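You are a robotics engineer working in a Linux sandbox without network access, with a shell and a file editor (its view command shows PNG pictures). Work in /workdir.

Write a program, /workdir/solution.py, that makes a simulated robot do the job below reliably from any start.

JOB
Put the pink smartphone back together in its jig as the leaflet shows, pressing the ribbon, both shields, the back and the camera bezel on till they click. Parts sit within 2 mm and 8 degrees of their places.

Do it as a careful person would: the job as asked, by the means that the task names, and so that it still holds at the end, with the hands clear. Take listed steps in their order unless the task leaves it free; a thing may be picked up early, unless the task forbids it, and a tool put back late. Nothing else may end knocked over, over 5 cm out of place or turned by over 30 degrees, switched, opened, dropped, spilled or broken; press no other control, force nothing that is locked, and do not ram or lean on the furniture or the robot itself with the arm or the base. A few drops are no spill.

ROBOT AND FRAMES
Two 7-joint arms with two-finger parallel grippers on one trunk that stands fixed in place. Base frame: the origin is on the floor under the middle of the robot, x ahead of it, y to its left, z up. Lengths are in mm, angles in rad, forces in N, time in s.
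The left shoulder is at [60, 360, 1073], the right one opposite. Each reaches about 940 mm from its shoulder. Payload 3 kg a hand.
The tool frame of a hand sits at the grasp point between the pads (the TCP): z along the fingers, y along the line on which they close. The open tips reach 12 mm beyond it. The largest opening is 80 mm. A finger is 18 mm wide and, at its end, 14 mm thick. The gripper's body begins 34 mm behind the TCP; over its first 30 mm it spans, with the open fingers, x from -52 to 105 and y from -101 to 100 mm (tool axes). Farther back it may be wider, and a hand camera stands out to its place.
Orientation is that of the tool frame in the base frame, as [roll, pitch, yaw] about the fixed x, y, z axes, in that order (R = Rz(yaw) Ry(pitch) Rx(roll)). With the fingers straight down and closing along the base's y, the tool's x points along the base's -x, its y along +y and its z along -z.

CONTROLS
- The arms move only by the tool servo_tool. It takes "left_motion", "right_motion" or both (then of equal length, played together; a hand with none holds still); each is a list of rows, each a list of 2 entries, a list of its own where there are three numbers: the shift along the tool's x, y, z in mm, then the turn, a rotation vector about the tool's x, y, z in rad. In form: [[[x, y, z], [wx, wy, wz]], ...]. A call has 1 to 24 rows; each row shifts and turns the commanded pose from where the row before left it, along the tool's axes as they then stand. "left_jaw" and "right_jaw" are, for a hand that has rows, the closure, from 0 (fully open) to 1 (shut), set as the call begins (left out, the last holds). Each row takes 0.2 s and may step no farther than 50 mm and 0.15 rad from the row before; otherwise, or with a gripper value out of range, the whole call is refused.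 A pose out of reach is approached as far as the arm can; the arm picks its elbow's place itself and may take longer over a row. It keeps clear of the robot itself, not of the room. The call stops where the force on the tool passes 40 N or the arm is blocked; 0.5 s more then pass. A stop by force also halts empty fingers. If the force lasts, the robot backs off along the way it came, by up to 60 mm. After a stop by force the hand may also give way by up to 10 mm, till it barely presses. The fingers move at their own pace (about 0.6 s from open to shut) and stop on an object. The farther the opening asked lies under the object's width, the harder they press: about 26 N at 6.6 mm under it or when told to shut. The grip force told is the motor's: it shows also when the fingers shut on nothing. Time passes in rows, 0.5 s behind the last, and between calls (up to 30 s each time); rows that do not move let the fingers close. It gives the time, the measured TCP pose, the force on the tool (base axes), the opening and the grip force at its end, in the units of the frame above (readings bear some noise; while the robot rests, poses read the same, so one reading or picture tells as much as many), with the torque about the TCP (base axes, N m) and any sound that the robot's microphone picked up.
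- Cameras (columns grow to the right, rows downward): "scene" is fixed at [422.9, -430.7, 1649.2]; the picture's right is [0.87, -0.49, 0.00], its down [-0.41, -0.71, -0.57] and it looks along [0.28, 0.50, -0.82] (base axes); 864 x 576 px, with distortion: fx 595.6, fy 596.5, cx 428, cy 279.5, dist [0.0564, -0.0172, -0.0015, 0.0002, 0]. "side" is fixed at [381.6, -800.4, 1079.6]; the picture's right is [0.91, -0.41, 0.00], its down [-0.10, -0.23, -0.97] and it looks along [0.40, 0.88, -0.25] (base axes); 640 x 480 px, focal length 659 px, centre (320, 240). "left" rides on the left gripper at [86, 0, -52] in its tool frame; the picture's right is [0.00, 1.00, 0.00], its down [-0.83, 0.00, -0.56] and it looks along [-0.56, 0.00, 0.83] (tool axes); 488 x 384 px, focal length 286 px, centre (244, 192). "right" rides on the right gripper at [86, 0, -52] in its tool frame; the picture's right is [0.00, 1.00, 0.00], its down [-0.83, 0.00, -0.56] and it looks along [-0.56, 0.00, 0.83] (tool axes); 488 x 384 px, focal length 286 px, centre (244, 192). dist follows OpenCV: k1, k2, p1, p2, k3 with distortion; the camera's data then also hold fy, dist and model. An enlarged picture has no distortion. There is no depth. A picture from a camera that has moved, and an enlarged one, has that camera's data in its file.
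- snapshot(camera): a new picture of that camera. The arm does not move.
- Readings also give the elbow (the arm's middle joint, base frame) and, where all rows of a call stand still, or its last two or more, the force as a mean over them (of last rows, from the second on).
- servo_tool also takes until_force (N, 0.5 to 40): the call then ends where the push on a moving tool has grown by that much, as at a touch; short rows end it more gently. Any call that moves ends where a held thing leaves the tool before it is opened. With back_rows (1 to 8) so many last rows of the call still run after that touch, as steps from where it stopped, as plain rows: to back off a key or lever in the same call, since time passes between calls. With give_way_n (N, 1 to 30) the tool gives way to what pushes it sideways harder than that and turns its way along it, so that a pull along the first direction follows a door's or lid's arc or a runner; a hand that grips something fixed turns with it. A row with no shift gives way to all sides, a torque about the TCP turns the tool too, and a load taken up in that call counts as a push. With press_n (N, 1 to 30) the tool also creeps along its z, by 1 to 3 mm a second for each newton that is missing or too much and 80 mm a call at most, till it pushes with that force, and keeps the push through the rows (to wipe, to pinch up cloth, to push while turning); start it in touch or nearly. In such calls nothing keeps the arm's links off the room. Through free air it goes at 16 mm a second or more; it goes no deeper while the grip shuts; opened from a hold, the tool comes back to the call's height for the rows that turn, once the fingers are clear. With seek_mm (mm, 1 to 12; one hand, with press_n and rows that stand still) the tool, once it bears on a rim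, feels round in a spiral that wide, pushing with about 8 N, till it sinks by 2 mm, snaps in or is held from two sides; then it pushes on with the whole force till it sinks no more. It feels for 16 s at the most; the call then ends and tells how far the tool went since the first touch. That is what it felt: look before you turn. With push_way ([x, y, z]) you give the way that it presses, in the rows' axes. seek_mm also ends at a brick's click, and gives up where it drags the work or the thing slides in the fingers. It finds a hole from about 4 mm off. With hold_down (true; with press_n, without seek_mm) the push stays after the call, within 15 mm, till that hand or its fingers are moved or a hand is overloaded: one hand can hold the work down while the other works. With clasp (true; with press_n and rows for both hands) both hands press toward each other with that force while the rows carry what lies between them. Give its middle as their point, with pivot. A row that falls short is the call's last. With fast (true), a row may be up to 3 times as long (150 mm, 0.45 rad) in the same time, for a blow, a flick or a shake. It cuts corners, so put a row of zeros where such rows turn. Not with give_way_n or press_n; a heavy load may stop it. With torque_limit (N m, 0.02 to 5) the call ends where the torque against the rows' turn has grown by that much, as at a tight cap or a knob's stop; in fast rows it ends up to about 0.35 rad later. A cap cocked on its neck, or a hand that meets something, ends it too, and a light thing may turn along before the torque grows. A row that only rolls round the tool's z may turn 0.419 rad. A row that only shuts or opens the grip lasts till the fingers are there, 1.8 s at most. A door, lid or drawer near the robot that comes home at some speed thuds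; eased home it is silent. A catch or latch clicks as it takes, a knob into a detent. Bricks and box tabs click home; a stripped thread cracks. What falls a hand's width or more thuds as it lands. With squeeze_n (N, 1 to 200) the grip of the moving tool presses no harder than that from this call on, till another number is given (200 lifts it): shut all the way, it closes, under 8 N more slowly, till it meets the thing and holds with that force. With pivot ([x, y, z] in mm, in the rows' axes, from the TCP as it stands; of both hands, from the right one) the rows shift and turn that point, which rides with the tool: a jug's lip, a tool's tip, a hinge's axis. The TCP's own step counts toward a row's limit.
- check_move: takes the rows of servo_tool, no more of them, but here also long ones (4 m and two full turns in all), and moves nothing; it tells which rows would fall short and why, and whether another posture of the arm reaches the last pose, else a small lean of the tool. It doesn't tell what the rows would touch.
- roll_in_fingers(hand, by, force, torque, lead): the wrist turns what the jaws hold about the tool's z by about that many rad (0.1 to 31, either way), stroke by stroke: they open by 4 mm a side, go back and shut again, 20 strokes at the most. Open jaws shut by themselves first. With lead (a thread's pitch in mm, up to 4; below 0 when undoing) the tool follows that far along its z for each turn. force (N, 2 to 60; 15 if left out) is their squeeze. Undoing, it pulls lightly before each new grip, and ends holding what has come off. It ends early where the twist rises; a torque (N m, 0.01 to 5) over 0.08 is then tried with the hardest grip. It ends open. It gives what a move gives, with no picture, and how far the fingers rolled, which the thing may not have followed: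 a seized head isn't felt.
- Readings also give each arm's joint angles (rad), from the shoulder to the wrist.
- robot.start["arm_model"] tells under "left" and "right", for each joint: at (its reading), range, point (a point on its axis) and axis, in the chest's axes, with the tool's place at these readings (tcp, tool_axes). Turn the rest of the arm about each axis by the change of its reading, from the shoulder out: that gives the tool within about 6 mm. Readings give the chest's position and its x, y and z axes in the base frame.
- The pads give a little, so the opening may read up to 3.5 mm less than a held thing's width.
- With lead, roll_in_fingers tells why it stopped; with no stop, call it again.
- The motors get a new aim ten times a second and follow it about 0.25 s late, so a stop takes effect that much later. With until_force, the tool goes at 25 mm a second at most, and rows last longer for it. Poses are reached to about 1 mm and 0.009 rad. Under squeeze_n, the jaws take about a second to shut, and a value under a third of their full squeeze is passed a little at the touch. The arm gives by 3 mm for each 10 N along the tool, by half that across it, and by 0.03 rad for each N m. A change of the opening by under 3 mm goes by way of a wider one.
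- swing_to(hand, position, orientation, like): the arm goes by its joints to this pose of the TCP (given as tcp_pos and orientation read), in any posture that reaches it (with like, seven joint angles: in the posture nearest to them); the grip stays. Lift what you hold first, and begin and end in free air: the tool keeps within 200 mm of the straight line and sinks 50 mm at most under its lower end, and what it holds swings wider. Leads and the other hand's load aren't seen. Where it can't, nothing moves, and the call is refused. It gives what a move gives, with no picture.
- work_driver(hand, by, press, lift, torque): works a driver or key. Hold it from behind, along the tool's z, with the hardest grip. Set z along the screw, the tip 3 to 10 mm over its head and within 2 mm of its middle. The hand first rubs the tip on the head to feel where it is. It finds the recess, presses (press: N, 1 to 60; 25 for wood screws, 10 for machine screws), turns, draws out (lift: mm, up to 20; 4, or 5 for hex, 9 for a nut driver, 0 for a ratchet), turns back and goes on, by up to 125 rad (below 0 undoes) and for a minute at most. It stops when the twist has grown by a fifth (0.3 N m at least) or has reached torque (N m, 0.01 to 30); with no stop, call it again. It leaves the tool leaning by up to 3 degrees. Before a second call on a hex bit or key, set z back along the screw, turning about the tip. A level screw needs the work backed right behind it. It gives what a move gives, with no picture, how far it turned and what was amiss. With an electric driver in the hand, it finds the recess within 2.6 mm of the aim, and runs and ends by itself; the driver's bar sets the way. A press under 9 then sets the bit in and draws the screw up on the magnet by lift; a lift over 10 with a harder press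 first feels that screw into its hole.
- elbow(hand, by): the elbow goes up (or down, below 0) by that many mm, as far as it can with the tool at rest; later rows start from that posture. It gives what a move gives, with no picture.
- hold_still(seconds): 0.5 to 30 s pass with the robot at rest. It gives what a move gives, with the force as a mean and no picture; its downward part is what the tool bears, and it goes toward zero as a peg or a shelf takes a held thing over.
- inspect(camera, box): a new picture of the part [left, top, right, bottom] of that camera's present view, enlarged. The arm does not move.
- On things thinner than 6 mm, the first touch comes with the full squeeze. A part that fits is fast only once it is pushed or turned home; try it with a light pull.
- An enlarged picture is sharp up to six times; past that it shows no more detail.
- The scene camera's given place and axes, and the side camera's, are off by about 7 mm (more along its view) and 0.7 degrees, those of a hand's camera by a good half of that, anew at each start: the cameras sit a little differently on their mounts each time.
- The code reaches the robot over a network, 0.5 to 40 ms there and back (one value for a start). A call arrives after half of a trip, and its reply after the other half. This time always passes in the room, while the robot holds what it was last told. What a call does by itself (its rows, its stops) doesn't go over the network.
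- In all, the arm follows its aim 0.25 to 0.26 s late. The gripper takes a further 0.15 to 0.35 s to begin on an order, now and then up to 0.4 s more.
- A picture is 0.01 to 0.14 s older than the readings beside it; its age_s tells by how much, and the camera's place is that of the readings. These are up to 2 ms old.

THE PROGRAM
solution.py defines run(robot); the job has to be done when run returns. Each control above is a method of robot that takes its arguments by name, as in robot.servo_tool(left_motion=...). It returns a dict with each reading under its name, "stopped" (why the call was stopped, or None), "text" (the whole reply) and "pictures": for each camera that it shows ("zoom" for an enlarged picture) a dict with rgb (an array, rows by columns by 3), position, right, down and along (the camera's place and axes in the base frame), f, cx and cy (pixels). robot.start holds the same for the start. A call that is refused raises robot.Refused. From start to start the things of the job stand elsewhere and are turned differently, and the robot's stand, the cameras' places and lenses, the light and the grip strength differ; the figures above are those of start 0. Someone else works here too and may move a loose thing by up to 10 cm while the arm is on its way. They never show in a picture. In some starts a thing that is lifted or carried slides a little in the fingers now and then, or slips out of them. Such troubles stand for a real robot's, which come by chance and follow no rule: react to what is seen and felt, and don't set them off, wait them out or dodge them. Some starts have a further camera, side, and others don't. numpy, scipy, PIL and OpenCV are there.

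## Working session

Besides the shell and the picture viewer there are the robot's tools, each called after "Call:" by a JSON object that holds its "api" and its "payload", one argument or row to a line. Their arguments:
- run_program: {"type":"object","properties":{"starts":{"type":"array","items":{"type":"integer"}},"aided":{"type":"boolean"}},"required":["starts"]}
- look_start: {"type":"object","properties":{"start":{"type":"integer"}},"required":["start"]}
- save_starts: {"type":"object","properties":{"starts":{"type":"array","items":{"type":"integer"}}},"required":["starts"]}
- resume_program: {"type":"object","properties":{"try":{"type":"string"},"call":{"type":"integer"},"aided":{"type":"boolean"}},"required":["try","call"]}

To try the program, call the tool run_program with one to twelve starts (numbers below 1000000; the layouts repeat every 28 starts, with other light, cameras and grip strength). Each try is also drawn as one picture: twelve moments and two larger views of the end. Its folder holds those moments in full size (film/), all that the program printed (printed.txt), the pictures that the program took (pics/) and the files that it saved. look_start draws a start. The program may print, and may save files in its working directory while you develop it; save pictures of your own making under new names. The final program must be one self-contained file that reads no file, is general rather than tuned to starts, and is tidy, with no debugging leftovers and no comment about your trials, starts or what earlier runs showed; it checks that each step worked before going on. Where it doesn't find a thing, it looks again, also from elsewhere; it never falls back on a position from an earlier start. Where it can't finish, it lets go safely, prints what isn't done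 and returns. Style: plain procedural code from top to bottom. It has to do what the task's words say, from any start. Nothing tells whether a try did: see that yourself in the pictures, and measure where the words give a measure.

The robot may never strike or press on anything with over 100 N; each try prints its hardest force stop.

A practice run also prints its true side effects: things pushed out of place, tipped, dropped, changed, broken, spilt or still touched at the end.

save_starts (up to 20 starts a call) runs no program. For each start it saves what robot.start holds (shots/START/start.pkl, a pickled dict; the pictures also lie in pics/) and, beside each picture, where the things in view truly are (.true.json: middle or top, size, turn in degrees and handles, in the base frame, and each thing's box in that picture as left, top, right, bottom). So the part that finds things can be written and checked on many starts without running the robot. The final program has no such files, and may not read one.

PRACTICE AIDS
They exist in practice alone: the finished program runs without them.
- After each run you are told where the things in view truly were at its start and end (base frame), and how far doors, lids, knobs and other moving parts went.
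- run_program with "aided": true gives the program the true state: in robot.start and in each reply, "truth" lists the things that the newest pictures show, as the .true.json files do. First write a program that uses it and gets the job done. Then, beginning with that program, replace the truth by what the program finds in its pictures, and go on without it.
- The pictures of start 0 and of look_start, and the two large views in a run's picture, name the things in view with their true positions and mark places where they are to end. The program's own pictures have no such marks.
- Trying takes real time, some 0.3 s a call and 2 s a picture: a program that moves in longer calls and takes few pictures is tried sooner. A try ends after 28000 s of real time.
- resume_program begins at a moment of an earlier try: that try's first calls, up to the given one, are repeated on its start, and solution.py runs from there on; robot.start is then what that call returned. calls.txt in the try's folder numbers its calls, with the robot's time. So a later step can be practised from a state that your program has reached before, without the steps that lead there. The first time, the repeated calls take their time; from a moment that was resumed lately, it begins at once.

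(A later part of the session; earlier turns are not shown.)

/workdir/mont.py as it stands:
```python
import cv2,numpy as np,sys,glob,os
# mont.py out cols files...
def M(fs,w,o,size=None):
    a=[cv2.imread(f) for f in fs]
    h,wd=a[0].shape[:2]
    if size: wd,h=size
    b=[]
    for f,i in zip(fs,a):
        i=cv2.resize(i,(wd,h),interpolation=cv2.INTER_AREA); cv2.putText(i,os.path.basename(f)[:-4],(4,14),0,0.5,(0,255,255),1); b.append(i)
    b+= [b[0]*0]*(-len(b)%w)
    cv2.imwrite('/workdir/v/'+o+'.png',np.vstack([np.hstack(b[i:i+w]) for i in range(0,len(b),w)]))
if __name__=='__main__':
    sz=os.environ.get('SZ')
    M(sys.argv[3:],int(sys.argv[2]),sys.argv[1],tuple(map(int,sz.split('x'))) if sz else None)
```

Call:
{"api": "run_program", "payload": {
  "starts": [136,137,138,139,140,141,142,143,144,145,146,147]
}}

```text
start 136: the program ran to its end; ended at 1375 s after 950 calls; force stops 0; side effects: none; picture: runs/077_start136/film.png
truly, at the start (base frame, mm): blue logic board middle [819.0, 329.0, 754.0], turned -102.0 degrees; green socket board middle [806.0, 266.0, 754.0], turned -102.0 degrees; loudspeaker module middle [795.0, 214.0, 755.0], turned -102.0 degrees; large silver camera middle [760.0, 348.0, 756.0], turned -102.0 degrees; gold wide camera middle [748.0, 291.0, 756.0], turned -102.0 degrees; small black camera middle [736.0, 234.0, 755.0], turned -102.0 degrees; red earpiece middle [705.0, 359.0, 755.0], turned -102.0 degrees; coin motor middle [693.0, 303.0, 755.0], turned -102.0 degrees; silver flat battery middle [806.0, -239.0, 755.0], turned -84.0 degrees; orange ribbon strip middle [800.0, -316.0, 753.0], turned -84.0 degrees; steel upper shield middle [712.0, -249.0, 755.0], turned -84.0 degrees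; black lower shield middle [677.0, -317.0, 755.0], turned -84.0 degrees; pink back shell middle [774.0, -403.0, 756.0], turned -84.0 degrees; camera bezel middle [681.0, 246.0, 754.0], turned -102.0 degrees; white sorting board middle [748.0, 291.0, 746.0], turned -102.0 degrees; teal sorting board middle [756.0, -323.0, 748.0], turned -84.0 degrees
truly, at the end (base frame, mm): blue logic board middle [802.0, -30.0, 758.0], turned -91.0 degrees; green socket board middle [710.0, -19.0, 758.0], turned -91.0 degrees; loudspeaker module middle [710.0, -41.0, 759.0], turned -91.0 degrees; large silver camera middle [822.0, -1.0, 760.0], turned -91.0 degrees; gold wide camera middle [807.0, -1.0, 760.0], turned -90.0 degrees; small black camera middle [825.0, -42.0, 759.0], turned -91.0 degrees; red earpiece middle [825.0, -23.0, 759.0], turned -91.0 degrees; coin motor middle [710.0, 2.0, 759.0], turned -90.0 degrees; silver flat battery middle [753.0, -21.0, 759.0], turned -91.0 degrees; orange ribbon strip middle [750.0, -21.0, 763.0], turned 90.0 degrees; steel upper shield middle [712.0, -248.0, 755.0], turned -84.0 degrees; black lower shield middle [677.0, -316.0, 755.0], turned -84.0 degrees; pink back shell middle [774.0, -403.0, 756.0], turned -84.0 degrees; camera bezel middle [681.0, 246.0, 754.0], turned -102.0 degrees; white sorting board middle [748.0, 291.0, 746.0], turned -102.0 degrees; teal sorting board middle [756.0, -322.0, 748.0], turned -84.0 degrees
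Not done: the ribbon will not go into its place; the ribbon is not fitted; the lower shield is not fitted; the upper shield is not fitted; the back is not fitted; the bezel is not fitted
calls 950 pics 234 silver:find review ribbon:find ribbon:nudge ribbon:nudge ribbon:find ribbon:nudge ribbon:nudge ribbon:find ribbon:nudge ribbon:nudge ribbon:find ribbon:nudge ribbon:nudge ribbon:find ribbon:nudge ribbon:nudge ribbon:find ribbon:nudge ribbon:nudge ribbon:find ribbon:nudge ribbon:nudge ribbon:find ribbon:nudge ribbon:nudge

start 137: the program ran to its end; ended at 756 s after 529 calls; force stops 0; side effects: none; picture: runs/077_start137/film.png
truly, at the start (base frame, mm): blue logic board middle [775.0, 361.0, 754.0], turned -61.0 degrees; green socket board middle [806.0, 305.0, 754.0], turned -61.0 degrees; loudspeaker module middle [833.0, 258.0, 755.0], turned -61.0 degrees; large silver camera middle [718.0, 336.0, 756.0], turned -61.0 degrees; gold wide camera middle [746.0, 285.0, 756.0], turned -61.0 degrees; small black camera middle [775.0, 235.0, 755.0], turned -61.0 degrees; red earpiece middle [669.0, 308.0, 755.0], turned -61.0 degrees; coin motor middle [698.0, 258.0, 755.0], turned -61.0 degrees; silver flat battery middle [787.0, -213.0, 755.0], turned -62.0 degrees; orange ribbon strip middle [810.0, -287.0, 753.0], turned -62.0 degrees; steel upper shield middle [704.0, -256.0, 755.0], turned -62.0 degrees; black lower shield middle [697.0, -333.0, 755.0], turned -62.0 degrees; pink back shell middle [819.0, -377.0, 756.0], turned -62.0 degrees; camera bezel middle [726.0, 207.0, 754.0], turned -61.0 degrees; white sorting board middle [746.0, 285.0, 746.0], turned -61.0 degrees; teal sorting board middle [772.0, -309.0, 748.0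], turned -62.0 degrees
truly, at the end (base frame, mm): blue logic board middle [851.0, -28.0, 758.0], turned -90.0 degrees; green socket board middle [758.0, -18.0, 758.0], turned -90.0 degrees; loudspeaker module middle [758.0, -40.0, 759.0], turned -90.0 degrees; large silver camera middle [870.0, 1.0, 760.0], turned -90.0 degrees; gold wide camera middle [855.0, 1.0, 760.0], turned -90.0 degrees; red earpiece middle [874.0, -21.0, 759.0], turned -90.0 degrees; coin motor middle [758.0, 2.0, 759.0], turned -116.0 degrees; silver flat battery middle [801.0, -20.0, 759.0], turned -90.0 degrees; orange ribbon strip middle [801.0, -20.0, 761.0], turned -90.0 degrees; steel upper shield middle [857.0, -28.0, 761.0], turned -90.0 degrees; black lower shield middle [758.0, -20.0, 761.0], turned -89.0 degrees; pink back shell middle [813.0, -20.0, 761.0], turned -90.0 degrees; camera bezel middle [863.0, 1.0, 764.0], turned -91.0 degrees; white sorting board middle [746.0, 285.0, 746.0], turned -61.0 degrees; teal sorting board middle [772.0, -309.0, 748.0], turned -62.0 degrees
The phone is together.
calls 529 pics 146 earpie:nudge back:stopped in row 10 (right  back:find review unwind

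start 138: the program ran to its end; ended at 780 s after 592 calls; force stops 0; side effects: none; picture: runs/077_start138/film.png
truly, at the start (base frame, mm): blue logic board middle [749.0, 259.0, 754.0], turned -76.0 degrees; green socket board middle [764.0, 197.0, 754.0], turned -76.0 degrees; loudspeaker module middle [777.0, 144.0, 755.0], turned -76.0 degrees; large silver camera middle [687.0, 250.0, 756.0], turned -76.0 degrees; gold wide camera middle [701.0, 194.0, 756.0], turned -76.0 degrees; small black camera middle [715.0, 137.0, 755.0], turned -76.0 degrees; red earpiece middle [633.0, 237.0, 755.0], turned -76.0 degrees; coin motor middle [647.0, 180.0, 755.0], turned -76.0 degrees; silver flat battery middle [842.0, -263.0, 755.0], turned -97.0 degrees; orange ribbon strip middle [818.0, -337.0, 753.0], turned -97.0 degrees; steel upper shield middle [748.0, -252.0, 755.0], turned -97.0 degrees; black lower shield middle [699.0, -310.0, 755.0], turned -97.0 degrees; pink back shell middle [775.0, -416.0, 756.0], turned -97.0 degrees; camera bezel middle [660.0, 124.0, 754.0], turned -76.0 degrees; white sorting board middle [701.0, 194.0, 746.0], turned -76.0 degrees; pink phone chassis middle [765.0, -70.0, 757.0], turned -90.0 degrees
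truly, at the end (base frame, mm): blue logic board middle [799.0, -77.0, 758.0], turned -89.0 degrees; green socket board middle [706.0, -69.0, 758.0], turned -89.0 degrees; loudspeaker module middle [707.0, -90.0, 759.0], turned -89.0 degrees; large silver camera middle [818.0, -48.0, 760.0], turned -89.0 degrees; gold wide camera middle [803.0, -49.0, 760.0], turned -89.0 degrees; small black camera middle [822.0, -89.0, 759.0], turned -89.0 degrees; red earpiece middle [822.0, -70.0, 759.0], turned -89.0 degrees; coin motor middle [706.0, -48.0, 759.0], turned -89.0 degrees; silver flat battery middle [749.0, -70.0, 759.0], turned -89.0 degrees; orange ribbon strip middle [749.0, -70.0, 761.0], turned -88.0 degrees; steel upper shield middle [805.0, -77.0, 761.0], turned -89.0 degrees; black lower shield middle [706.0, -70.0, 761.0], turned -90.0 degrees; pink back shell middle [762.0, -70.0, 761.0], turned -89.0 degrees; camera bezel middle [812.0, -48.0, 764.0], turned -90.0 degrees; white sorting board middle [701.0, 194.0, 746.0], turned -76.0 degrees; teal sorting board middle [775.0, -334.0, 748.0], turned -97.0 degrees
The phone is together.
calls 592 pics 144 unwind

start 139: the program ran to its end; ended at 694 s after 492 calls; force stops 0; side effects: none; picture: runs/077_start139/film.png
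truly, at the start (base frame, mm): blue logic board middle [770.0, 483.0, 754.0], turned -51.0 degrees; green socket board middle [811.0, 433.0, 754.0], turned -51.0 degrees; loudspeaker module middle [845.0, 391.0, 755.0], turned -51.0 degrees; large silver camera middle [718.0, 448.0, 756.0], turned -51.0 degrees; gold wide camera middle [755.0, 403.0, 756.0], turned -51.0 degrees; small black camera middle [792.0, 358.0, 755.0], turned -51.0 degrees; red earpiece middle [675.0, 413.0, 755.0], turned -51.0 degrees; coin motor middle [712.0, 368.0, 755.0], turned -51.0 degrees; silver flat battery middle [774.0, -57.0, 755.0], turned -86.0 degrees; orange ribbon strip middle [765.0, -134.0, 753.0], turned -86.0 degrees; steel upper shield middle [680.0, -64.0, 755.0], turned -86.0 degrees; black lower shield middle [642.0, -130.0, 755.0], turned -86.0 degrees; pink back shell middle [736.0, -220.0, 756.0], turned -86.0 degrees; camera bezel middle [748.0, 323.0, 754.0], turned -51.0 degrees; teal sorting board middle [721.0, -139.0, 748.0], turned -86.0 degrees; pink phone chassis middle [765.0, 80.0, 757.0], turned -90.0 degrees
truly, at the end (base frame, mm): blue logic board middle [799.0, 73.0, 758.0], turned -90.0 degrees; green socket board middle [706.0, 83.0, 758.0], turned -90.0 degrees; loudspeaker module middle [707.0, 61.0, 759.0], turned -90.0 degrees; large silver camera middle [819.0, 102.0, 760.0], turned -90.0 degrees; gold wide camera middle [804.0, 102.0, 760.0], turned -90.0 degrees; red earpiece middle [822.0, 80.0, 759.0], turned -90.0 degrees; silver flat battery middle [750.0, 81.0, 759.0], turned -90.0 degrees; orange ribbon strip middle [750.0, 81.0, 761.0], turned -90.0 degrees; steel upper shield middle [806.0, 73.0, 761.0], turned -90.0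 degrees; black lower shield middle [707.0, 81.0, 761.0], turned -91.0 degrees; pink back shell middle [762.0, 81.0, 761.0], turned -90.0 degrees; camera bezel middle [812.0, 102.0, 764.0], turned -91.0 degrees; white sorting board middle [755.0, 403.0, 746.0], turned -51.0 degrees; teal sorting board middle [721.0, -139.0, 748.0], turned -86.0 degrees
The phone is together.
calls 492 pics 139

start 140: the program ran to its end; ended at 719 s after 521 calls; force stops 0; side effects: none; picture: runs/077_start140/film.png
truly, at the start (base frame, mm): blue logic board middle [818.0, 368.0, 754.0], turned -111.0 degrees; green socket board middle [795.0, 308.0, 754.0], turned -111.0 degrees; loudspeaker module middle [775.0, 258.0, 755.0], turned -111.0 degrees; large silver camera middle [762.0, 396.0, 756.0], turned -111.0 degrees; gold wide camera middle [741.0, 342.0, 756.0], turned -111.0 degrees; small black camera middle [720.0, 288.0, 755.0], turned -111.0 degrees; red earpiece middle [710.0, 417.0, 755.0], turned -111.0 degrees; coin motor middle [689.0, 363.0, 755.0], turned -111.0 degrees; silver flat battery middle [837.0, -162.0, 755.0], turned -64.0 degrees; orange ribbon strip middle [858.0, -237.0, 753.0], turned -64.0 degrees; steel upper shield middle [753.0, -204.0, 755.0], turned -64.0 degrees; black lower shield middle [743.0, -280.0, 755.0], turned -64.0 degrees; pink back shell middle [864.0, -327.0, 756.0], turned -64.0 degrees; camera bezel middle [668.0, 309.0, 754.0], turned -111.0 degrees; white sorting board middle [741.0, 342.0, 746.0], turned -111.0 degrees; teal sorting board middle [819.0, -258.0, 748.0], turned -64.0 degrees
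truly, at the end (base frame, mm): blue logic board middle [849.0, 71.0, 758.0], turned -91.0 degrees; green socket board middle [756.0, 82.0, 758.0], turned -91.0 degrees; loudspeaker module middle [756.0, 60.0, 759.0], turned -91.0 degrees; large silver camera middle [869.0, 99.0, 760.0], turned -91.0 degrees; gold wide camera middle [854.0, 99.0, 760.0], turned -91.0 degrees; small black camera middle [871.0, 59.0, 759.0], turned -90.0 degrees; red earpiece middle [872.0, 78.0, 759.0], turned -91.0 degrees; coin motor middle [756.0, 102.0, 759.0], turned -89.0 degrees; silver flat battery middle [800.0, 79.0, 759.0], turned -91.0 degrees; orange ribbon strip middle [800.0, 79.0, 761.0], turned -91.0 degrees; steel upper shield middle [855.0, 71.0, 761.0], turned -91.0 degrees; black lower shield middle [756.0, 80.0, 761.0], turned -90.0 degrees; pink back shell middle [812.0, 79.0, 761.0], turned -91.0 degrees; camera bezel middle [862.0, 100.0, 764.0], turned -90.0 degrees; white sorting board middle [741.0, 342.0, 746.0], turned -111.0 degrees; teal sorting board middle [819.0, -258.0, 748.0], turned -64.0 degrees
The phone is together.
calls 521 pics 140 loudsp:nudge

start 141: the program ran to its end; ended at 85 s after 49 calls; force stops 0; side effects: none; picture: runs/077_start141/film.png
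truly, at the start (base frame, mm): blue logic board middle [756.0, 283.0, 754.0], turned -90.0 degrees; green socket board middle [755.0, 219.0, 754.0], turned -90.0 degrees; loudspeaker module middle [755.0, 165.0, 755.0], turned -90.0 degrees; large silver camera middle [694.0, 289.0, 756.0], turned -90.0 degrees; gold wide camera middle [694.0, 231.0, 756.0], turned -90.0 degrees; small black camera middle [693.0, 173.0, 755.0], turned -90.0 degrees; red earpiece middle [638.0, 290.0, 755.0], turned -90.0 degrees; coin motor middle [638.0, 231.0, 755.0], turned -90.0 degrees; silver flat battery middle [811.0, -158.0, 755.0], turned -91.0 degrees; orange ribbon strip middle [795.0, -234.0, 753.0], turned -91.0 degrees; steel upper shield middle [717.0, -156.0, 755.0], turned -91.0 degrees; black lower shield middle [674.0, -219.0, 755.0], turned -91.0 degrees; pink back shell middle [760.0, -317.0, 756.0], turned -91.0 degrees; camera bezel middle [637.0, 174.0, 754.0], turned -90.0 degrees; white sorting board middle [694.0, 231.0, 746.0], turned -90.0 degrees; teal sorting board middle [751.0, -235.0, 748.0], turned -91.0 degrees
truly, at the end (base frame, mm): blue logic board middle [756.0, 283.0, 754.0], turned -90.0 degrees; green socket board middle [755.0, 219.0, 754.0], turned -90.0 degrees; loudspeaker module middle [755.0, 165.0, 755.0], turned -90.0 degrees; large silver camera middle [694.0, 289.0, 756.0], turned -90.0 degrees; gold wide camera middle [694.0, 231.0, 756.0], turned -90.0 degrees; small black camera middle [693.0, 173.0, 755.0], turned -90.0 degrees; red earpiece middle [638.0, 290.0, 755.0], turned -90.0 degrees; coin motor middle [638.0, 231.0, 755.0], turned -90.0 degrees; silver flat battery middle [811.0, -158.0, 755.0], turned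 -91.0 degrees; orange ribbon strip middle [795.0, -234.0, 753.0], turned -91.0 degrees; steel upper shield middle [717.0, -156.0, 755.0], turned -91.0 degrees; black lower shield middle [674.0, -219.0, 755.0], turned -91.0 degrees; pink back shell middle [760.0, -317.0, 756.0], turned -91.0 degrees; camera bezel middle [637.0, 174.0, 754.0], turned -90.0 degrees; white sorting board middle [694.0, 231.0, 746.0], turned -90.0 degrees; teal sorting board middle [751.0, -235.0, 748.0], turned -91.0 degrees
Not done: the right camera cannot be calibrated; the logic board is not fitted; the gold camera is not fitted; the silver camera is not fitted; the earpiece is not fitted; the black camera is not fitted; the socket board is not fitted; the loudspeaker is not fitted; the coin motor is not fitted; the battery is not fitted; the ribbon is not fitted; the lower shield is not fitted; the upper shield is not fitted; the back is not fitted; the bezel is not fitted
calls 49 pics 22

start 142: the program ran to its end; ended at 807 s after 619 calls; force stops 0; side effects: none; picture: runs/077_start142/film.png
truly, at the start (base frame, mm): blue logic board middle [828.0, 347.0, 754.0], turned -125.0 degrees; green socket board middle [792.0, 295.0, 754.0], turned -125.0 degrees; loudspeaker module middle [761.0, 251.0, 755.0], turned -125.0 degrees; large silver camera middle [781.0, 388.0, 756.0], turned -125.0 degrees; gold wide camera middle [748.0, 340.0, 756.0], turned -125.0 degrees; small black camera middle [715.0, 293.0, 755.0], turned -125.0 degrees; red earpiece middle [735.0, 420.0, 755.0], turned -125.0 degrees; coin motor middle [702.0, 372.0, 755.0], turned -125.0 degrees; silver flat battery middle [853.0, -203.0, 755.0], turned -105.0 degrees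; orange ribbon strip middle [820.0, -273.0, 753.0], turned -105.0 degrees; steel upper shield middle [762.0, -179.0, 755.0], turned -105.0 degrees; black lower shield middle [705.0, -230.0, 755.0], turned -105.0 degrees; pink back shell middle [765.0, -346.0, 756.0], turned -105.0 degrees; camera bezel middle [669.0, 325.0, 754.0], turned -125.0 degrees; teal sorting board middle [777.0, -264.0, 748.0], turned -105.0 degrees; white sorting board middle [748.0, 340.0, 746.0], turned -125.0 degrees
truly, at the end (base frame, mm): blue logic board middle [802.0, 71.0, 758.0], turned -90.0 degrees; green socket board middle [709.0, 81.0, 758.0], turned -90.0 degrees; loudspeaker module middle [709.0, 59.0, 759.0], turned -90.0 degrees; large silver camera middle [822.0, 99.0, 760.0], turned -90.0 degrees; gold wide camera middle [807.0, 99.0, 760.0], turned -90.0 degrees; small black camera middle [824.0, 59.0, 759.0], turned -90.0 degrees; red earpiece middle [825.0, 78.0, 759.0], turned -90.0 degrees; coin motor middle [709.0, 102.0, 759.0], turned -90.0 degrees; silver flat battery middle [752.0, 79.0, 759.0], turned -90.0 degrees; orange ribbon strip middle [752.0, 79.0, 761.0], turned -91.0 degrees; steel upper shield middle [808.0, 71.0, 761.0], turned -90.0 degrees; black lower shield middle [709.0, 79.0, 761.0], turned -90.0 degrees; pink back shell middle [765.0, 79.0, 761.0], turned -90.0 degrees; camera bezel middle [815.0, 100.0, 764.0], turned -91.0 degrees; white sorting board middle [748.0, 340.0, 746.0], turned -125.0 degrees; teal sorting board middle [777.0, -264.0, 748.0], turned -105.0 degrees
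The phone is together.
calls 619 pics 143

start 143: the program ran to its end; ended at 726 s after 506 calls; force stops 0; side effects: none; picture: runs/077_start143/film.png
truly, at the start (base frame, mm): blue logic board middle [851.0, 279.0, 754.0], turned -116.0 degrees; green socket board middle [822.0, 222.0, 754.0], turned -116.0 degrees; loudspeaker module middle [799.0, 173.0, 755.0], turned -116.0 degrees; large silver camera middle [798.0, 312.0, 756.0], turned -116.0 degrees; gold wide camera middle [772.0, 260.0, 756.0], turned -116.0 degrees; red earpiece middle [748.0, 337.0, 755.0], turned -116.0 degrees; coin motor middle [722.0, 285.0, 755.0], turned -116.0 degrees; silver flat battery middle [821.0, -233.0, 755.0], turned -109.0 degrees; orange ribbon strip middle [783.0, -300.0, 753.0], turned -109.0 degrees; steel upper shield middle [732.0, -203.0, 755.0], turned -109.0 degrees; black lower shield middle [672.0, -250.0, 755.0], turned -109.0 degrees; pink back shell middle [724.0, -369.0, 756.0], turned -109.0 degrees; camera bezel middle [696.0, 233.0, 754.0], turned -116.0 degrees; white sorting board middle [772.0, 260.0, 746.0], turned -116.0 degrees; teal sorting board middle [741.0, -288.0, 748.0], turned -109.0 degrees; pink phone chassis middle [765.0, 30.0, 757.0], turned -90.0 degrees
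truly, at the end (base frame, mm): blue logic board middle [804.0, 20.0, 758.0], turned -91.0 degrees; green socket board middle [711.0, 32.0, 758.0], turned -91.0 degrees; loudspeaker module middle [711.0, 10.0, 759.0], turned -91.0 degrees; large silver camera middle [824.0, 49.0, 760.0], turned -91.0 degrees; gold wide camera middle [809.0, 49.0, 760.0], turned -91.0 degrees; small black camera middle [826.0, 8.0, 759.0], turned -91.0 degrees; red earpiece middle [827.0, 27.0, 759.0], turned -91.0 degrees; coin motor middle [711.0, 53.0, 759.0], turned -90.0 degrees; silver flat battery middle [755.0, 29.0, 759.0], turned -91.0 degrees; orange ribbon strip middle [783.0, -302.0, 751.0], turned 59.0 degrees; steel upper shield middle [732.0, -203.0, 755.0], turned -109.0 degrees; black lower shield middle [672.0, -250.0, 755.0], turned -109.0 degrees; pink back shell middle [724.0, -369.0, 756.0], turned -109.0 degrees; camera bezel middle [696.0, 233.0, 754.0], turned -116.0 degrees; teal sorting board middle [741.0, -288.0, 748.0], turned -109.0 degrees; white sorting board middle [772.0, 260.0, 746.0], turned -116.0 degrees
Not done: the ribbon is not to be found; the ribbon is not fitted; the lower shield is not fitted; the upper shield is not fitted; the back is not fitted; the bezel is not fitted
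calls 506 pics 148 ribbon:find ribbon:find unwind

start 144: the program ran to its end; ended at 705 s after 518 calls; force stops 0; side effects: none; picture: runs/077_start144/film.png
truly, at the start (base frame, mm): blue logic board middle [814.0, 425.0, 754.0], turned -101.0 degrees; green socket board middle [802.0, 362.0, 754.0], turned -101.0 degrees; loudspeaker module middle [792.0, 309.0, 755.0], turned -101.0 degrees; large silver camera middle [755.0, 443.0, 756.0], turned -101.0 degrees; gold wide camera middle [744.0, 386.0, 756.0], turned -101.0 degrees; small black camera middle [733.0, 329.0, 755.0], turned -101.0 degrees; red earpiece middle [700.0, 453.0, 755.0], turned -101.0 degrees; coin motor middle [689.0, 396.0, 755.0], turned -101.0 degrees; silver flat battery middle [788.0, -113.0, 755.0], turned -87.0 degrees; orange ribbon strip middle [779.0, -190.0, 753.0], turned -87.0 degrees; steel upper shield middle [695.0, -118.0, 755.0], turned -87.0 degrees; black lower shield middle [656.0, -185.0, 755.0], turned -87.0 degrees; pink back shell middle [750.0, -276.0, 756.0], turned -87.0 degrees; camera bezel middle [678.0, 339.0, 754.0], turned -101.0 degrees; teal sorting board middle [735.0, -194.0, 748.0], turned -87.0 degrees; white sorting board middle [744.0, 386.0, 746.0], turned -101.0 degrees
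truly, at the end (base frame, mm): blue logic board middle [803.0, 72.0, 758.0], turned -91.0 degrees; green socket board middle [710.0, 83.0, 758.0], turned -91.0 degrees; loudspeaker module middle [710.0, 62.0, 759.0], turned -91.0 degrees; large silver camera middle [823.0, 101.0, 760.0], turned -91.0 degrees; gold wide camera middle [808.0, 101.0, 760.0], turned -91.0 degrees; red earpiece middle [826.0, 78.0, 759.0], turned -91.0 degrees; coin motor middle [711.0, 104.0, 759.0], turned -95.0 degrees; silver flat battery middle [754.0, 81.0, 759.0], turned -91.0 degrees; orange ribbon strip middle [754.0, 81.0, 761.0], turned -90.0 degrees; steel upper shield middle [810.0, 72.0, 761.0], turned -91.0 degrees; black lower shield middle [710.0, 82.0, 761.0], turned -91.0 degrees; pink back shell middle [766.0, 81.0, 761.0], turned -91.0 degrees; camera bezel middle [817.0, 101.0, 764.0], turned -92.0 degrees; white sorting board middle [744.0, 386.0, 746.0], turned -101.0 degrees; teal sorting board middle [735.0, -194.0, 748.0], turned -87.0 degrees
The phone is together.
calls 518 pics 139

start 145: the program ran to its end; ended at 790 s after 576 calls; force stops 0; side effects: none; picture: runs/077_start145/film.png
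truly, at the start (base frame, mm): blue logic board middle [777.0, 418.0, 754.0], turned -91.0 degrees; green socket board middle [776.0, 354.0, 754.0], turned -91.0 degrees; loudspeaker module middle [775.0, 300.0, 755.0], turned -91.0 degrees; large silver camera middle [715.0, 425.0, 756.0], turned -91.0 degrees; gold wide camera middle [714.0, 367.0, 756.0], turned -91.0 degrees; red earpiece middle [659.0, 426.0, 755.0], turned -91.0 degrees; coin motor middle [658.0, 368.0, 755.0], turned -91.0 degrees; silver flat battery middle [817.0, -98.0, 755.0], turned -98.0 degrees; orange ribbon strip middle [793.0, -171.0, 753.0], turned -98.0 degrees; steel upper shield middle [724.0, -84.0, 755.0], turned -98.0 degrees; black lower shield middle [674.0, -142.0, 755.0], turned -98.0 degrees; pink back shell middle [747.0, -249.0, 756.0], turned -98.0 degrees; camera bezel middle [657.0, 310.0, 754.0], turned -91.0 degrees; teal sorting board middle [749.0, -167.0, 748.0], turned -98.0 degrees; pink phone chassis middle [815.0, 80.0, 757.0], turned -90.0 degrees; aluminium phone jig middle [815.0, 80.0, 749.0], turned -90.0 degrees
truly, at the end (base frame, mm): blue logic board middle [853.0, 72.0, 758.0], turned -90.0 degrees; green socket board middle [760.0, 82.0, 758.0], turned -90.0 degrees; loudspeaker module middle [760.0, 60.0, 759.0], turned -90.0 degrees; large silver camera middle [872.0, 101.0, 760.0], turned -90.0 degrees; gold wide camera middle [857.0, 101.0, 760.0], turned -90.0 degrees; red earpiece middle [876.0, 79.0, 759.0], turned -90.0 degrees; coin motor middle [760.0, 103.0, 759.0], turned -95.0 degrees; silver flat battery middle [803.0, 80.0, 759.0], turned -90.0 degrees; orange ribbon strip middle [803.0, 80.0, 761.0], turned -88.0 degrees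; steel upper shield middle [859.0, 72.0, 761.0], turned -90.0 degrees; black lower shield middle [760.0, 80.0, 761.0], turned -90.0 degrees; pink back shell middle [816.0, 80.0, 761.0], turned -90.0 degrees; camera bezel middle [866.0, 101.0, 764.0], turned -91.0 degrees; white sorting board middle [714.0, 367.0, 746.0], turned -91.0 degrees; teal sorting board middle [749.0, -167.0, 748.0], turned -98.0 degrees
The phone is together.
calls 576 pics 149 batter:nudge upper :find review

start 146: the program ran to its end; ended at 874 s after 686 calls; force stops 0; side effects: none; picture: runs/077_start146/film.png
truly, at the start (base frame, mm): blue logic board middle [837.0, 245.0, 754.0], turned -82.0 degrees; green socket board middle [845.0, 182.0, 754.0], turned -82.0 degrees; loudspeaker module middle [853.0, 128.0, 755.0], turned -82.0 degrees; large silver camera middle [775.0, 243.0, 756.0], turned -82.0 degrees; gold wide camera middle [782.0, 185.0, 756.0], turned -82.0 degrees; red earpiece middle [719.0, 235.0, 755.0], turned -82.0 degrees; coin motor middle [727.0, 178.0, 755.0], turned -82.0 degrees; silver flat battery middle [817.0, -253.0, 755.0], turned -90.0 degrees; orange ribbon strip middle [803.0, -329.0, 753.0], turned -90.0 degrees; steel upper shield middle [723.0, -253.0, 755.0], turned -90.0 degrees; black lower shield middle [681.0, -317.0, 755.0], turned -90.0 degrees; pink back shell middle [769.0, -413.0, 756.0], turned -90.0 degrees; camera bezel middle [735.0, 120.0, 754.0], turned -82.0 degrees; white sorting board middle [782.0, 185.0, 746.0], turned -82.0 degrees; teal sorting board middle [759.0, -331.0, 748.0], turned -90.0 degrees
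truly, at the end (base frame, mm): blue logic board middle [855.0, -32.0, 758.0], turned -90.0 degrees; green socket board middle [762.0, -23.0, 758.0], turned -90.0 degrees; loudspeaker module middle [762.0, -44.0, 759.0], turned -90.0 degrees; large silver camera middle [874.0, -4.0, 760.0], turned -90.0 degrees; gold wide camera middle [859.0, -4.0, 760.0], turned -90.0 degrees; red earpiece middle [878.0, -26.0, 759.0], turned -90.0 degrees; coin motor middle [761.0, -2.0, 759.0], turned -90.0 degrees; silver flat battery middle [805.0, -25.0, 759.0], turned -90.0 degrees; orange ribbon strip middle [805.0, -24.0, 761.0], turned -90.0 degrees; steel upper shield middle [861.0, -33.0, 761.0], turned -90.0 degrees; black lower shield middle [762.0, -24.0, 761.0], turned -91.0 degrees; pink back shell middle [818.0, -25.0, 761.0], turned -90.0 degrees; camera bezel middle [868.0, -4.0, 764.0], turned -91.0 degrees; teal sorting board middle [759.0, -331.0, 748.0], turned -90.0 degrees; white sorting board middle [782.0, 185.0, 746.0], turned -82.0 degrees
The phone is together.
calls 686 pics 146 silver:nudge unwind

start 147: the program ran to its end; ended at 756 s after 567 calls; force stops 0; side effects: none; picture: runs/077_start147/film.png
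truly, at the start (base frame, mm): blue logic board middle [761.0, 476.0, 754.0], turned -76.0 degrees; green socket board middle [777.0, 414.0, 754.0], turned -76.0 degrees; loudspeaker module middle [791.0, 361.0, 755.0], turned -76.0 degrees; large silver camera middle [700.0, 466.0, 756.0], turned -76.0 degrees; gold wide camera middle [714.0, 410.0, 756.0], turned -76.0 degrees; small black camera middle [729.0, 354.0, 755.0], turned -76.0 degrees; red earpiece middle [646.0, 452.0, 755.0], turned -76.0 degrees; coin motor middle [660.0, 396.0, 755.0], turned -76.0 degrees; silver flat battery middle [828.0, -169.0, 755.0], turned -120.0 degrees; orange ribbon strip middle [778.0, -228.0, 753.0], turned -120.0 degrees; steel upper shield middle [746.0, -123.0, 755.0], turned -120.0 degrees; black lower shield middle [678.0, -157.0, 755.0], turned -120.0 degrees; pink back shell middle [706.0, -284.0, 756.0], turned -120.0 degrees; camera bezel middle [674.0, 340.0, 754.0], turned -76.0 degrees; teal sorting board middle [739.0, -208.0, 748.0], turned -120.0 degrees; pink phone chassis middle [765.0, 80.0, 757.0], turned -90.0 degrees
truly, at the end (base frame, mm): blue logic board middle [802.0, 71.0, 758.0], turned -90.0 degrees; green socket board middle [709.0, 82.0, 758.0], turned -90.0 degrees; loudspeaker module middle [710.0, 60.0, 759.0], turned -90.0 degrees; large silver camera middle [822.0, 100.0, 760.0], turned -90.0 degrees; gold wide camera middle [807.0, 100.0, 760.0], turned -90.0 degrees; red earpiece middle [825.0, 78.0, 759.0], turned -90.0 degrees; coin motor middle [709.0, 103.0, 759.0], turned -90.0 degrees; silver flat battery middle [753.0, 79.0, 759.0], turned -90.0 degrees; orange ribbon strip middle [752.0, 80.0, 761.0], turned -90.0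 degrees; steel upper shield middle [808.0, 71.0, 761.0], turned -90.0 degrees; black lower shield middle [709.0, 80.0, 761.0], turned -90.0 degrees; pink back shell middle [765.0, 80.0, 761.0], turned -90.0 degrees; camera bezel middle [815.0, 100.0, 764.0], turned -90.0 degrees; white sorting board middle [714.0, 410.0, 746.0], turned -76.0 degrees; teal sorting board middle [739.0, -208.0, 748.0], turned -120.0 degrees
The phone is together.
calls 567 pics 144
```

```bash
cd /workdir && cat lg.sh && cut -c1-220 runs/077_start141/log.txt | head -40; ls runs/077_start141 | grep jpg
```

```text
#!/bin/bash
# usage: lg.sh RUN 'part' N  -> short log from that part on
grep -A${4:-400} "== $2" runs/$1/log.txt | grep -v -e sight_phone -e ' measure ' -e 'settle' -e 'as much as was asked' -e sightings | head -${3:-30} | cut -c1-150
  13 c4  spot_phone left <763.7 -17.7 759.0 y0.0> 0.00
  38 c19 . spot_phone right <771.2 -22.3 759.0 y0.0> 0.00
  59 c33 . spot_phone right <770.7 -23.1 759.0 y0.0> 0.00
  80 c47 . spot_phone right <771.3 -23.8 759.0 y0.0> 0.00
  80 c47  push_jig_back right <771.3 -23.8 759.0 y0.0> 0.00
n000__spot_ph.jpg
n001__calibra.jpg
n002__calibra.jpg
n003__calibra.jpg
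n004__calibra.jpg
n005__calibra.jpg
n006__calibra.jpg
n007__spot_ph.jpg
n008__calibra.jpg
n009__calibra.jpg
n010__calibra.jpg
n011__calibra.jpg
n012__calibra.jpg
n013__calibra.jpg
n014__spot_ph.jpg
n015__calibra.jpg
n016__calibra.jpg
n017__calibra.jpg
n018__calibra.jpg
n019__calibra.jpg
n020__calibra.jpg
n021__spot_ph.jpg
```

```bash
cd /workdir && ./lg.sh 077_start136 'ribbon' 60 | cut -c1-220; echo; ./lg.sh 077_start143 'ribbon' 30 | cut -c1-220
```

```text
 463 c354  == ribbon
 469 c356 ... recognise n106 (<799.3 -316.4 753.0 y5.7> 1.00) None
 471 c359 .. examine (<799.6 -316.3 753.0 y5.5> 10 1.00)
 488 c371 . grasp False w 19.70 0.00 1.00
 489 c373 ... recognise n108 (<799.9 -321.2 746.4 y16.1> 0.83) None
 493 c379 .. examine (<799.2 -321.4 748.0 y15.5 t8.5> 10 0.79)
 502 c385 . grasp [-0.01 -0.00 0.42 | -0.0 0.3 -0.0] w 9.00 16.10 0.72
 507 c389 .. sight_held n113  at [0.01 -0.23 6.88 | 0.2 0.3 0.1] 0.74
 511 c394 .. sight_held n114  at [-0.24 0.04 2.26 | 0.2 0.3 0.1] 0.76
 515 c396 . deliver True
 519 c400 .. inspect_place [1.25 0.36 0.03 | 8.7 0.6 -0.3]
 528 c405 .. nudge None
 532 c409 .. inspect_place [-0.22 -0.17 -0.31 | 1.4 2.1 0.2]
 548 c416 .. press None
 552 c420 .. inspect_place [0.61 0.52 3.45 | 15.3 -1.3 0.0]
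 562 c426 .. nudge None
 566 c430 .. inspect_place [1.00 0.52 2.73 | 13.3 0.3 -0.2]
 582 c437 .. press None
 586 c441 .. inspect_place [-0.02 1.15 1.51 | 7.6 -0.3 -0.2]
 586 c441 . seat ribbon False
 588 c443 ... recognise n125 (<627.2 -18.3 759.1 y-0.4> 0.84) None
 590 c446 .. examine (<627.1 -18.3 759.1 y-0.5 t2.2> 10 0.80)
 594 c448 . grasp False w 17.40 0.10 0.80
 598 c452 .. inspect_place [-0.08 1.14 1.59 | 9.7 -0.6 -0.2]
 614 c459 .. press None
 618 c463 .. inspect_place [0.38 1.95 1.37 | 11.6 1.5 -0.4]
 628 c468 .. nudge None
 632 c472 .. inspect_place [0.61 -0.16 2.69 | -0.6 0.1 -0.1]
 650 c479 .. press None
 654 c483 .. inspect_place [-0.28 0.30 1.35 | 0.0 0.5 -0.1]
 664 c489 .. nudge None
 668 c493 .. inspect_place [-0.84 -0.52 1.63 | 2.4 3.1 -0.1]
 685 c500 .. press None
 685 c500 . seat ribbon False
 687 c502 ... recognise n137 (<627.0 -19.3 759.1 y-0.2> 0.84) None
 689 c505 .. examine (<629.2 -19.2 761.6 y-0.3 t3.2> 10 0.77)
 697 c511 . grasp [-1.48 0.01 -1.80 | -0.0 -0.1 -0.0] w 9.40 10.00 0.69
 701 c515 .. sight_held n141 (SLID [0.63 0.01 -0.19 | -0.0 1.0 -0.0]) at [0.62 0.29 5.41 | 0.1 0.9 0.0] 0.96
 703 c518 .. sight_held n142  at [0.31 -0.09 2.86 | -0.2 0.3 0.0] 0.79
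 707 c523 .. sight_held n143  at [-0.18 0.29 2.90 | -0.2 0.3 0.0] 0.94
 711 c525 . deliver True
 715 c529 .. inspect_place [-0.56 0.14 0.92 | 3.6 1.2 -0.1]
 731 c536 .. press None
 735 c540 .. inspect_place [-0.90 0.14 -0.45 | -2.9 2.2 0.0]
 745 c546 .. nudge None
 748 c550 .. inspect_place [1.02 0.06 2.73 | 0.3 0.1 -0.1]
 765 c557 .. press None
 768 c561 .. inspect_place [-0.86 0.66 0.09 | 10.2 0.8 -0.1]
 778 c566 .. nudge None
 782 c570 .. inspect_place [1.18 0.13 1.08 | -1.9 1.4 0.0]
 798 c577 .. press None
 798 c577 . seat ribbon False
 800 c579 ... recognise n154 (<631.1 -18.4 754.1 y-0.1> 0.79) None
 804 c585 .. examine (<630.5 -18.3 761.5 y-0.3 t4.1> 10 0.77)
 817 c593 . grasp False w 20.00 0.10 0.77
 821 c597 .. inspect_place [0.50 2.81 0.35 | 9.9 1.1 -0.2]
 835 c604 .. nudge None
 839 c608 .. inspect_place [0.64 -0.68 1.74 | -12.9 -0.3 -0.2]
 858 c615 .. press None
 862 c619 .. inspect_place [0.79 -0.06 3.38 | 8.5 -1.6 0.0]

 516 c394  == ribbon
 522 c396 ... recognise n110 (<783.4 -300.8 752.7 y161.3> 1.00) None
 524 c399 .. examine (<783.6 -300.8 752.9 y-18.7> 10 1.00)
 539 c408 . grasp False w 20.40 0.10 1.00
 541 c410 ... recognise n112 (<752.0 -345.3 740.4 y161.3> 0.63) None
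 544 c413 .. examine (<754.1 -344.7 744.1 y-19.5 t7.7> 10 0.55)
 550 c415 . grasp False w 18.70 0.10 0.55
 552 c417 ... recognise n114 (<784.5 -397.0 741.2 y70.7> 0.43) None
 552 c417 .. examine None
 557 c419 .. survey 754.13 -344.75
 561 c421 ... recognise n116 (<784.8 -397.2 741.1 y70.8> 0.44) None
 561 c421 .. examine None
 563 c423 ... recognise n117 (<780.8 -395.1 741.3 y70.7> 0.43) None
 563 c423 .. examine None
 566 c425 ... recognise n118 (<745.0 -343.2 740.5 y160.9> 0.59) None
 566 c425 .. examine None
 569 c427 ... recognise n119 (<651.1 -189.7 752.8 y71.0> 0.55) None
 569 c427 .. examine None
 573 c429 .. survey 790 -350
 578 c431 ... recognise n121 (<784.6 -389.3 758.0 y70.7 t0.5> 0.41) None
 578 c431 .. examine None
 580 c433 ... recognise n122 (<781.1 -395.3 741.1 y70.6> 0.40) None
 580 c433 .. examine None
 583 c435 ... recognise n123 (<742.0 -342.0 740.4 y161.0> 0.62) None
 586 c438 .. examine None
 590 c440 ... recognise n125 (<651.9 -187.8 752.8 y70.9> 0.58) None
 590 c440 .. examine None
 594 c442 .. survey 700 -230
 599 c444 ... recognise n127 (<707.1 -333.6 753.0 y160.9> 0.38) None
 599 c444 .. examine None
```

```bash
cd /workdir && grep -A14 "== ribbon" runs/077_start136/log.txt | cut -c1-200; grep -A12 "== ribbon" runs/077_start143/log.txt | cut -c1-200; sed -n '360,373p' runs/077_start136/calls.txt | cut -c1-260;  sed -n '400,410p' runs/077_start143/calls.txt | cut -c1-260; python3 stats.py 077 | cut -c1-200; SZ=366x288 python3 mont.py a 4 runs/077_start141/n00[0-7]*.jpg
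```

```text
 463 c354  == ribbon
 469 c356 ... recognise n106 (<799.3 -316.4 753.0 y5.7> 1.00) None
 471 c359 ... measure n107 (<799.4 -316.3 752.7 y5.6 t0.7> 1.00)
 471 c359 .. examine (<799.6 -316.3 753.0 y5.5> 10 1.00)
 477 c365 .. settle 5 [-0.04 0.63 -0.44 | 0.1 0.1 0.1] 
 488 c371 . grasp False w 19.70 0.00 1.00
 489 c373 ... recognise n108 (<799.9 -321.2 746.4 y16.1> 0.83) None
 492 c376 ... measure n109 (<805.5 -319.5 751.8 y15.8 t5.3> 0.71)
 493 c379 ... measure n110 (<799.2 -321.4 748.0 y15.5 t8.5> 0.79)
 493 c379 .. examine (<799.2 -321.4 748.0 y15.5 t8.5> 10 0.79)
 502 c385 . grasp [-0.01 -0.00 0.42 | -0.0 0.3 -0.0] w 9.00 16.10 0.72
 505 c387 .. sight_phone n112 [-0.02 0.25 -0.02 | -0.0 -0.0 0.0] 1.00
 507 c389 .. sight_held n113  at [0.01 -0.23 6.88 | 0.2 0.3 0.1] 0.74
 507 c389 .. sight_phone n113 [0.05 0.08 0.03 | 0.0 -0.0 -0.0] 0.99
 511 c393 .. settle 4 [-0.29 0.11 -0.03 | 0.2 0.3 0.2] 
 516 c394  == ribbon
 522 c396 ... recognise n110 (<783.4 -300.8 752.7 y161.3> 1.00) None
 524 c399 ... measure n111 (<783.5 -300.8 752.9 y-18.7 t0.7> 1.00)
 524 c399 .. examine (<783.6 -300.8 752.9 y-18.7> 10 1.00)
 528 c402 .. settle 2 [-0.29 0.59 0.23 | -0.2 -0.2 -0.1] 
 539 c408 . grasp False w 20.40 0.10 1.00
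 541 c410 ... recognise n112 (<752.0 -345.3 740.4 y161.3> 0.63) None
 544 c413 ... measure n113 (<754.1 -344.7 744.1 y-19.5 t7.7> 0.56)
 544 c413 ... measure n113 (<743.9 -341.2 744.4 y-19.5 t9.2> 0.53)
 544 c413 ... measure n113 (<741.4 -340.3 744.4 y-19.5 t8.3> 0.55)
 544 c413 ... measure n113 (<754.7 -344.9 744.1 y-19.4 t9.0> 0.56)
 544 c413 ... measure n113 (<754.8 -345.0 744.3 y-19.4 t5.1> 0.55)
 544 c413 ... measure n113 (<755.0 -345.1 744.3 y-19.4 t4.3> 0.55)
360 472.6 s servo_tool
361 473.6 s servo_tool
362 474.5 s servo_tool
363 475.4 s servo_tool
364 476.3 s servo_tool
365 477.3 s servo_tool
366 478.2 s servo_tool
367 479.9 s servo_tool
368 482.2 s servo_tool
369 484.6 s servo_tool
370 486.1 s servo_tool
371 487.8 s servo_tool
372 489.3 s servo_tool
373 489.3 s inspect
400 526.0 s servo_tool
401 527.1 s servo_tool
402 528.1 s servo_tool
403 529.2 s servo_tool
404 530.9 s servo_tool
405 533.3 s servo_tool
406 535.6 s servo_tool
407 537.4 s servo_tool
408 539.1 s servo_tool
409 541.0 s servo_tool
410 541.1 s inspect
logic board   n11 rel z 4.0(3.4..4.5) F>15:0 share 0.94/0.97  med [ 0.08 -0.06  0.03  0.    0.    0.  ] mad [0.2  0.08 0.03 0.15 0.15 0.15] 
gold camera   n11 rel z 2.9(2.3..3.2) F>15:0 share 0.89/0.92  med [ 0.15  0.03  0.18  0.1   0.1  -0.2 ] mad [0.15 0.17 0.03 0.45 0.3  0.45] 
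silver camera n11 rel z 2.6(2.3..3.5) F>15:0 share 0.83/0.88  med [ 0.11  0.02  0.14  1.8  -0.3  -0.5 ] mad [0.2  0.01 0.06 1.35 0.45 0.6 ] 
      077_start146 F 9.8 at [-0.02  0.07  2.26 -0.  ] -> [  1.07  -0.16   1.18   1.7  -11.6    0.1 ] 0.88
earpiece      n11 rel z 3.2(2.3..5.0) F>15:1 share 0.94/0.99  med [-0.13  0.1   0.14 -0.3   0.    0.  ] mad [0.24 0.18 0.02 0.45 0.15 0.45] 
      077_start137 F 8.6 at [0.16 0.25 3.21 0.  ] -> [-0.32 -1.83  1.25 -9.8  -0.2   0.4 ] 0.94
black camera  n11 rel z 3.4(2.9..3.8) F>15:1 share 0.92/0.96  med [ 0.23  0.07  0.09 -0.8  -1.3   0.  ] mad [0.12 0.16 0.06 1.35 1.35 0.  ] 
socket board  n11 rel z 3.8(3.5..4.7) F>15:0 share 0.94/0.95  med [ 0.09 -0.02  0.13 -0.2   0.4   0.  ] mad [0.17 0.18 0.03 0.15 0.15 0.15] 
loudspeaker   n11 rel z 3.0(2.2..3.3) F>15:1 share 0.86/0.89  med [ 0.11 -0.06  0.24  0.4   0.7   0.2 ] mad [0.18 0.26 0.07 0.3  0.45 0.3 ] 
      077_start140 F 8.9 at [-0.17 -0.11  3.03  0.1 ] -> [ 1.03 -0.39  1.2   0.5  -6.7   0.1 ] 0.86
coin motor    n11 rel z 4.1(3.1..4.7) F>15:1 share 0.94/0.96  med [ 0.16  0.08 -0.09 -0.9   0.1   0.  ] mad [0.09 0.2  0.03 0.45 0.3  0.  ] 
battery       n11 rel z 3.1(2.4..3.4) F>15:0 share 0.93/0.97  med [-0.09 -0.01  0.09 -0.3  -0.2   0.1 ] mad [0.27 0.33 0.09 0.15 0.15 0.  ] 
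      077_start145 F 8.3 at [ 0.05 -0.06  3.17  0.1 ] -> [ 0.75  0.26  1.06 -0.3  -1.9   0.2 ] 0.99
ribbon        n10 rel z 2.3(2.1..2.9) F>15:2 share 0.81/0.97  med [ 0.17  0.02  1.19 -0.95  0.2  -0.05] mad [0.09 0.23 0.13 0.82 0.15 0.38]         
      077_start136 F 16.1 at [-0.24  0.04  2.26  0.1 ] -> [ 1.25  0.36  0.03  8.7   0.6  -0.3 ] 0.81
      077_start145 F 16.2 at [-0.3  -0.03  2.89  0.3 ] -> [ 0.11  0.25  1.21 -1.9   0.3   1.9 ] 0.95
lower shield  n9 rel z 2.3(1.8..2.5) F>15:0 share 0.83/0.90  med [ 0.32  0.09  1.87  0.5   0.   -0.1 ] mad [0.12 0.21 0.34 0.15 0.15 0.3 ]  4       
upper shield  n8 rel z 4.0(3.2..4.9) F>15:0 share 1.00/1.00  med [0.02 0.12 1.48 0.25 0.1  0.  ] mad [0.06 0.15 0.07 0.07 0.08 0.3 ]     4    
bezel         n9 rel z 2.3(2.1..2.8) F>15:0 share 0.93/1.00  med [ 0.21  0.06  1.06  1.   -0.3  -0.2 ] mad [0.11 0.32 0.06 0.9  0.15 0.15]         
back          n8 rel z 2.3(2.0..3.0) F>15:0 share 0.94/0.97  med [-0.04 -0.04  0.64  1.    0.05 -0.15] mad [0.26 0.03 0.17 0.6  0.23 0.15]  4 4  4 4 4 4 4
```

View /workdir/v/a.png

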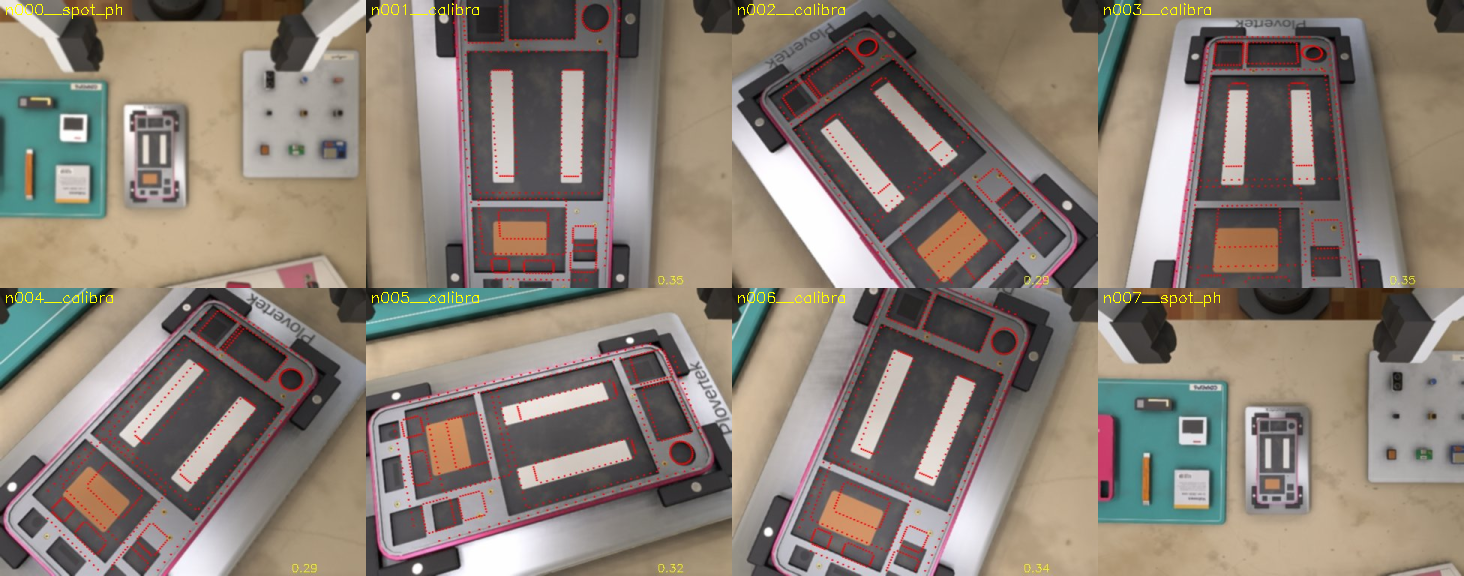

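```bash
cd /workdir && cat lib0.py | head -40; grep -h " calibrate " runs/0[4-7]*/log.txt | sed 's/.*calibrate //' | awk '{gsub(/\[/,""); print $1,$2,$3,$4,$6,$7,$8}' | sort -u > /tmp/cal.txt; python3 - <<'EOF'
import numpy as np,re
A=np.array([[float(x) for x in re.findall(r'-?\d+\.\d+',l)] for l in open('/tmp/cal.txt')])
print(len(A)); print('std',A.std(0)); print('min',A.min(0)); print('max',A.max(0)); print(np.sort(A[:,2])[[0,1,2,3,4,5,-6,-5,-4,-3,-2,-1]])
EOF
```

```text
import numpy as np, cv2, time
from scipy.spatial.transform import Rotation as Rot
S={}
def pose(h):
    r=S['r']; return np.array(r[h+'_tcp_pos'],float), Rot.from_euler('xyz',r[h+'_orientation']).as_matrix()
def down(yaw,pitch=0):
    # yaw 0: tool x along -x base. pitch>0: fingers lean forward
    return Rot.from_euler('z',yaw).as_matrix()@Rot.from_euler('y',-pitch).as_matrix()@np.diag([-1.,1,-1])
def rows_to(p0,R0,p1,R1,step=40,turn=0.12):
    w=Rot.from_matrix(R0.T@R1).as_rotvec()
    n=max(1,int(np.ceil(max(np.linalg.norm(p1-p0)/step,np.linalg.norm(w)/turn))))
    out=[]
    for i in range(n):
        R=R0@Rot.from_rotvec(w*i/n).as_matrix()
        out.append([(R.T@(p1-p0)/n).tolist(),(w/n).tolist()])
    return out
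def move(robot,h,p,R,jaw=None,step=40,**kw):
    p0,R0=pose(h)
    rows=rows_to(p0,R0,np.array(p,float),R,step)
    for i in range(0,len(rows),24):
        a={h+'_motion':rows[i:i+24]}
        if jaw is not None: a[h+'_jaw']=jaw
        t=time.time()
        r=robot.servo_tool(**a,**kw); S['r']=r
    q,Q=pose(h)
    print('move',h,np.round(p,1),'err',np.round(q-p,2),np.round(Rot.from_matrix(Q@R.T).as_rotvec(),4),r['stopped'],'F',r[h+'_wrist_force'],'w',r[h+'_grip_width'],r['time_s'],list(r.get('pictures',{})))
    return r
def zoom(robot,cam,box,name):
    r=robot.inspect(camera=cam,box=[int(b) for b in box]); p=r['pictures']['zoom']
    cv2.imwrite(name+'.png',p['rgb'][:,:,::-1]); return p
def proj(p,X):
    d=np.asarray(X,float)-p['position']; z=d@p['along']
    return np.stack([p['cx']+p['f']*(d@p['right'])/z,p['cy']+p['f']*(d@p['down'])/z],-1)
import pickle
def look(robot,cam,X,mm,name,p=None):
    q,Q=pose(cam)
    c={'position':q+Q@[86.4,0,-52],'right':Q@[0,1,0],'down':Q@[-0.826,0,-0.5635],'along':Q@[-0.5635,0,0.826],'f':286,'cx':244,'cy':192}
    u=proj(c,X); d=(np.asarray(X)-c['position'])@c['along']
    hh=max(32,mm/2*286/d); hw=hh*488/384
    u=np.clip(u,[hw,hh],[488-hw,384-hh])
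234
std [2.32966071 2.27094125 4.49744396 0.24437122 0.24368607 0.23202728]
min [ -7.08  -5.91 -11.62  -0.8   -0.6   -0.6 ]
max [ 6.93  5.27 12.22  0.5   0.7   0.8 ]
[-11.62 -10.12  -9.87  -9.83  -9.83  -9.52   9.61   9.76  10.66  11.11
  11.12  12.22]
```

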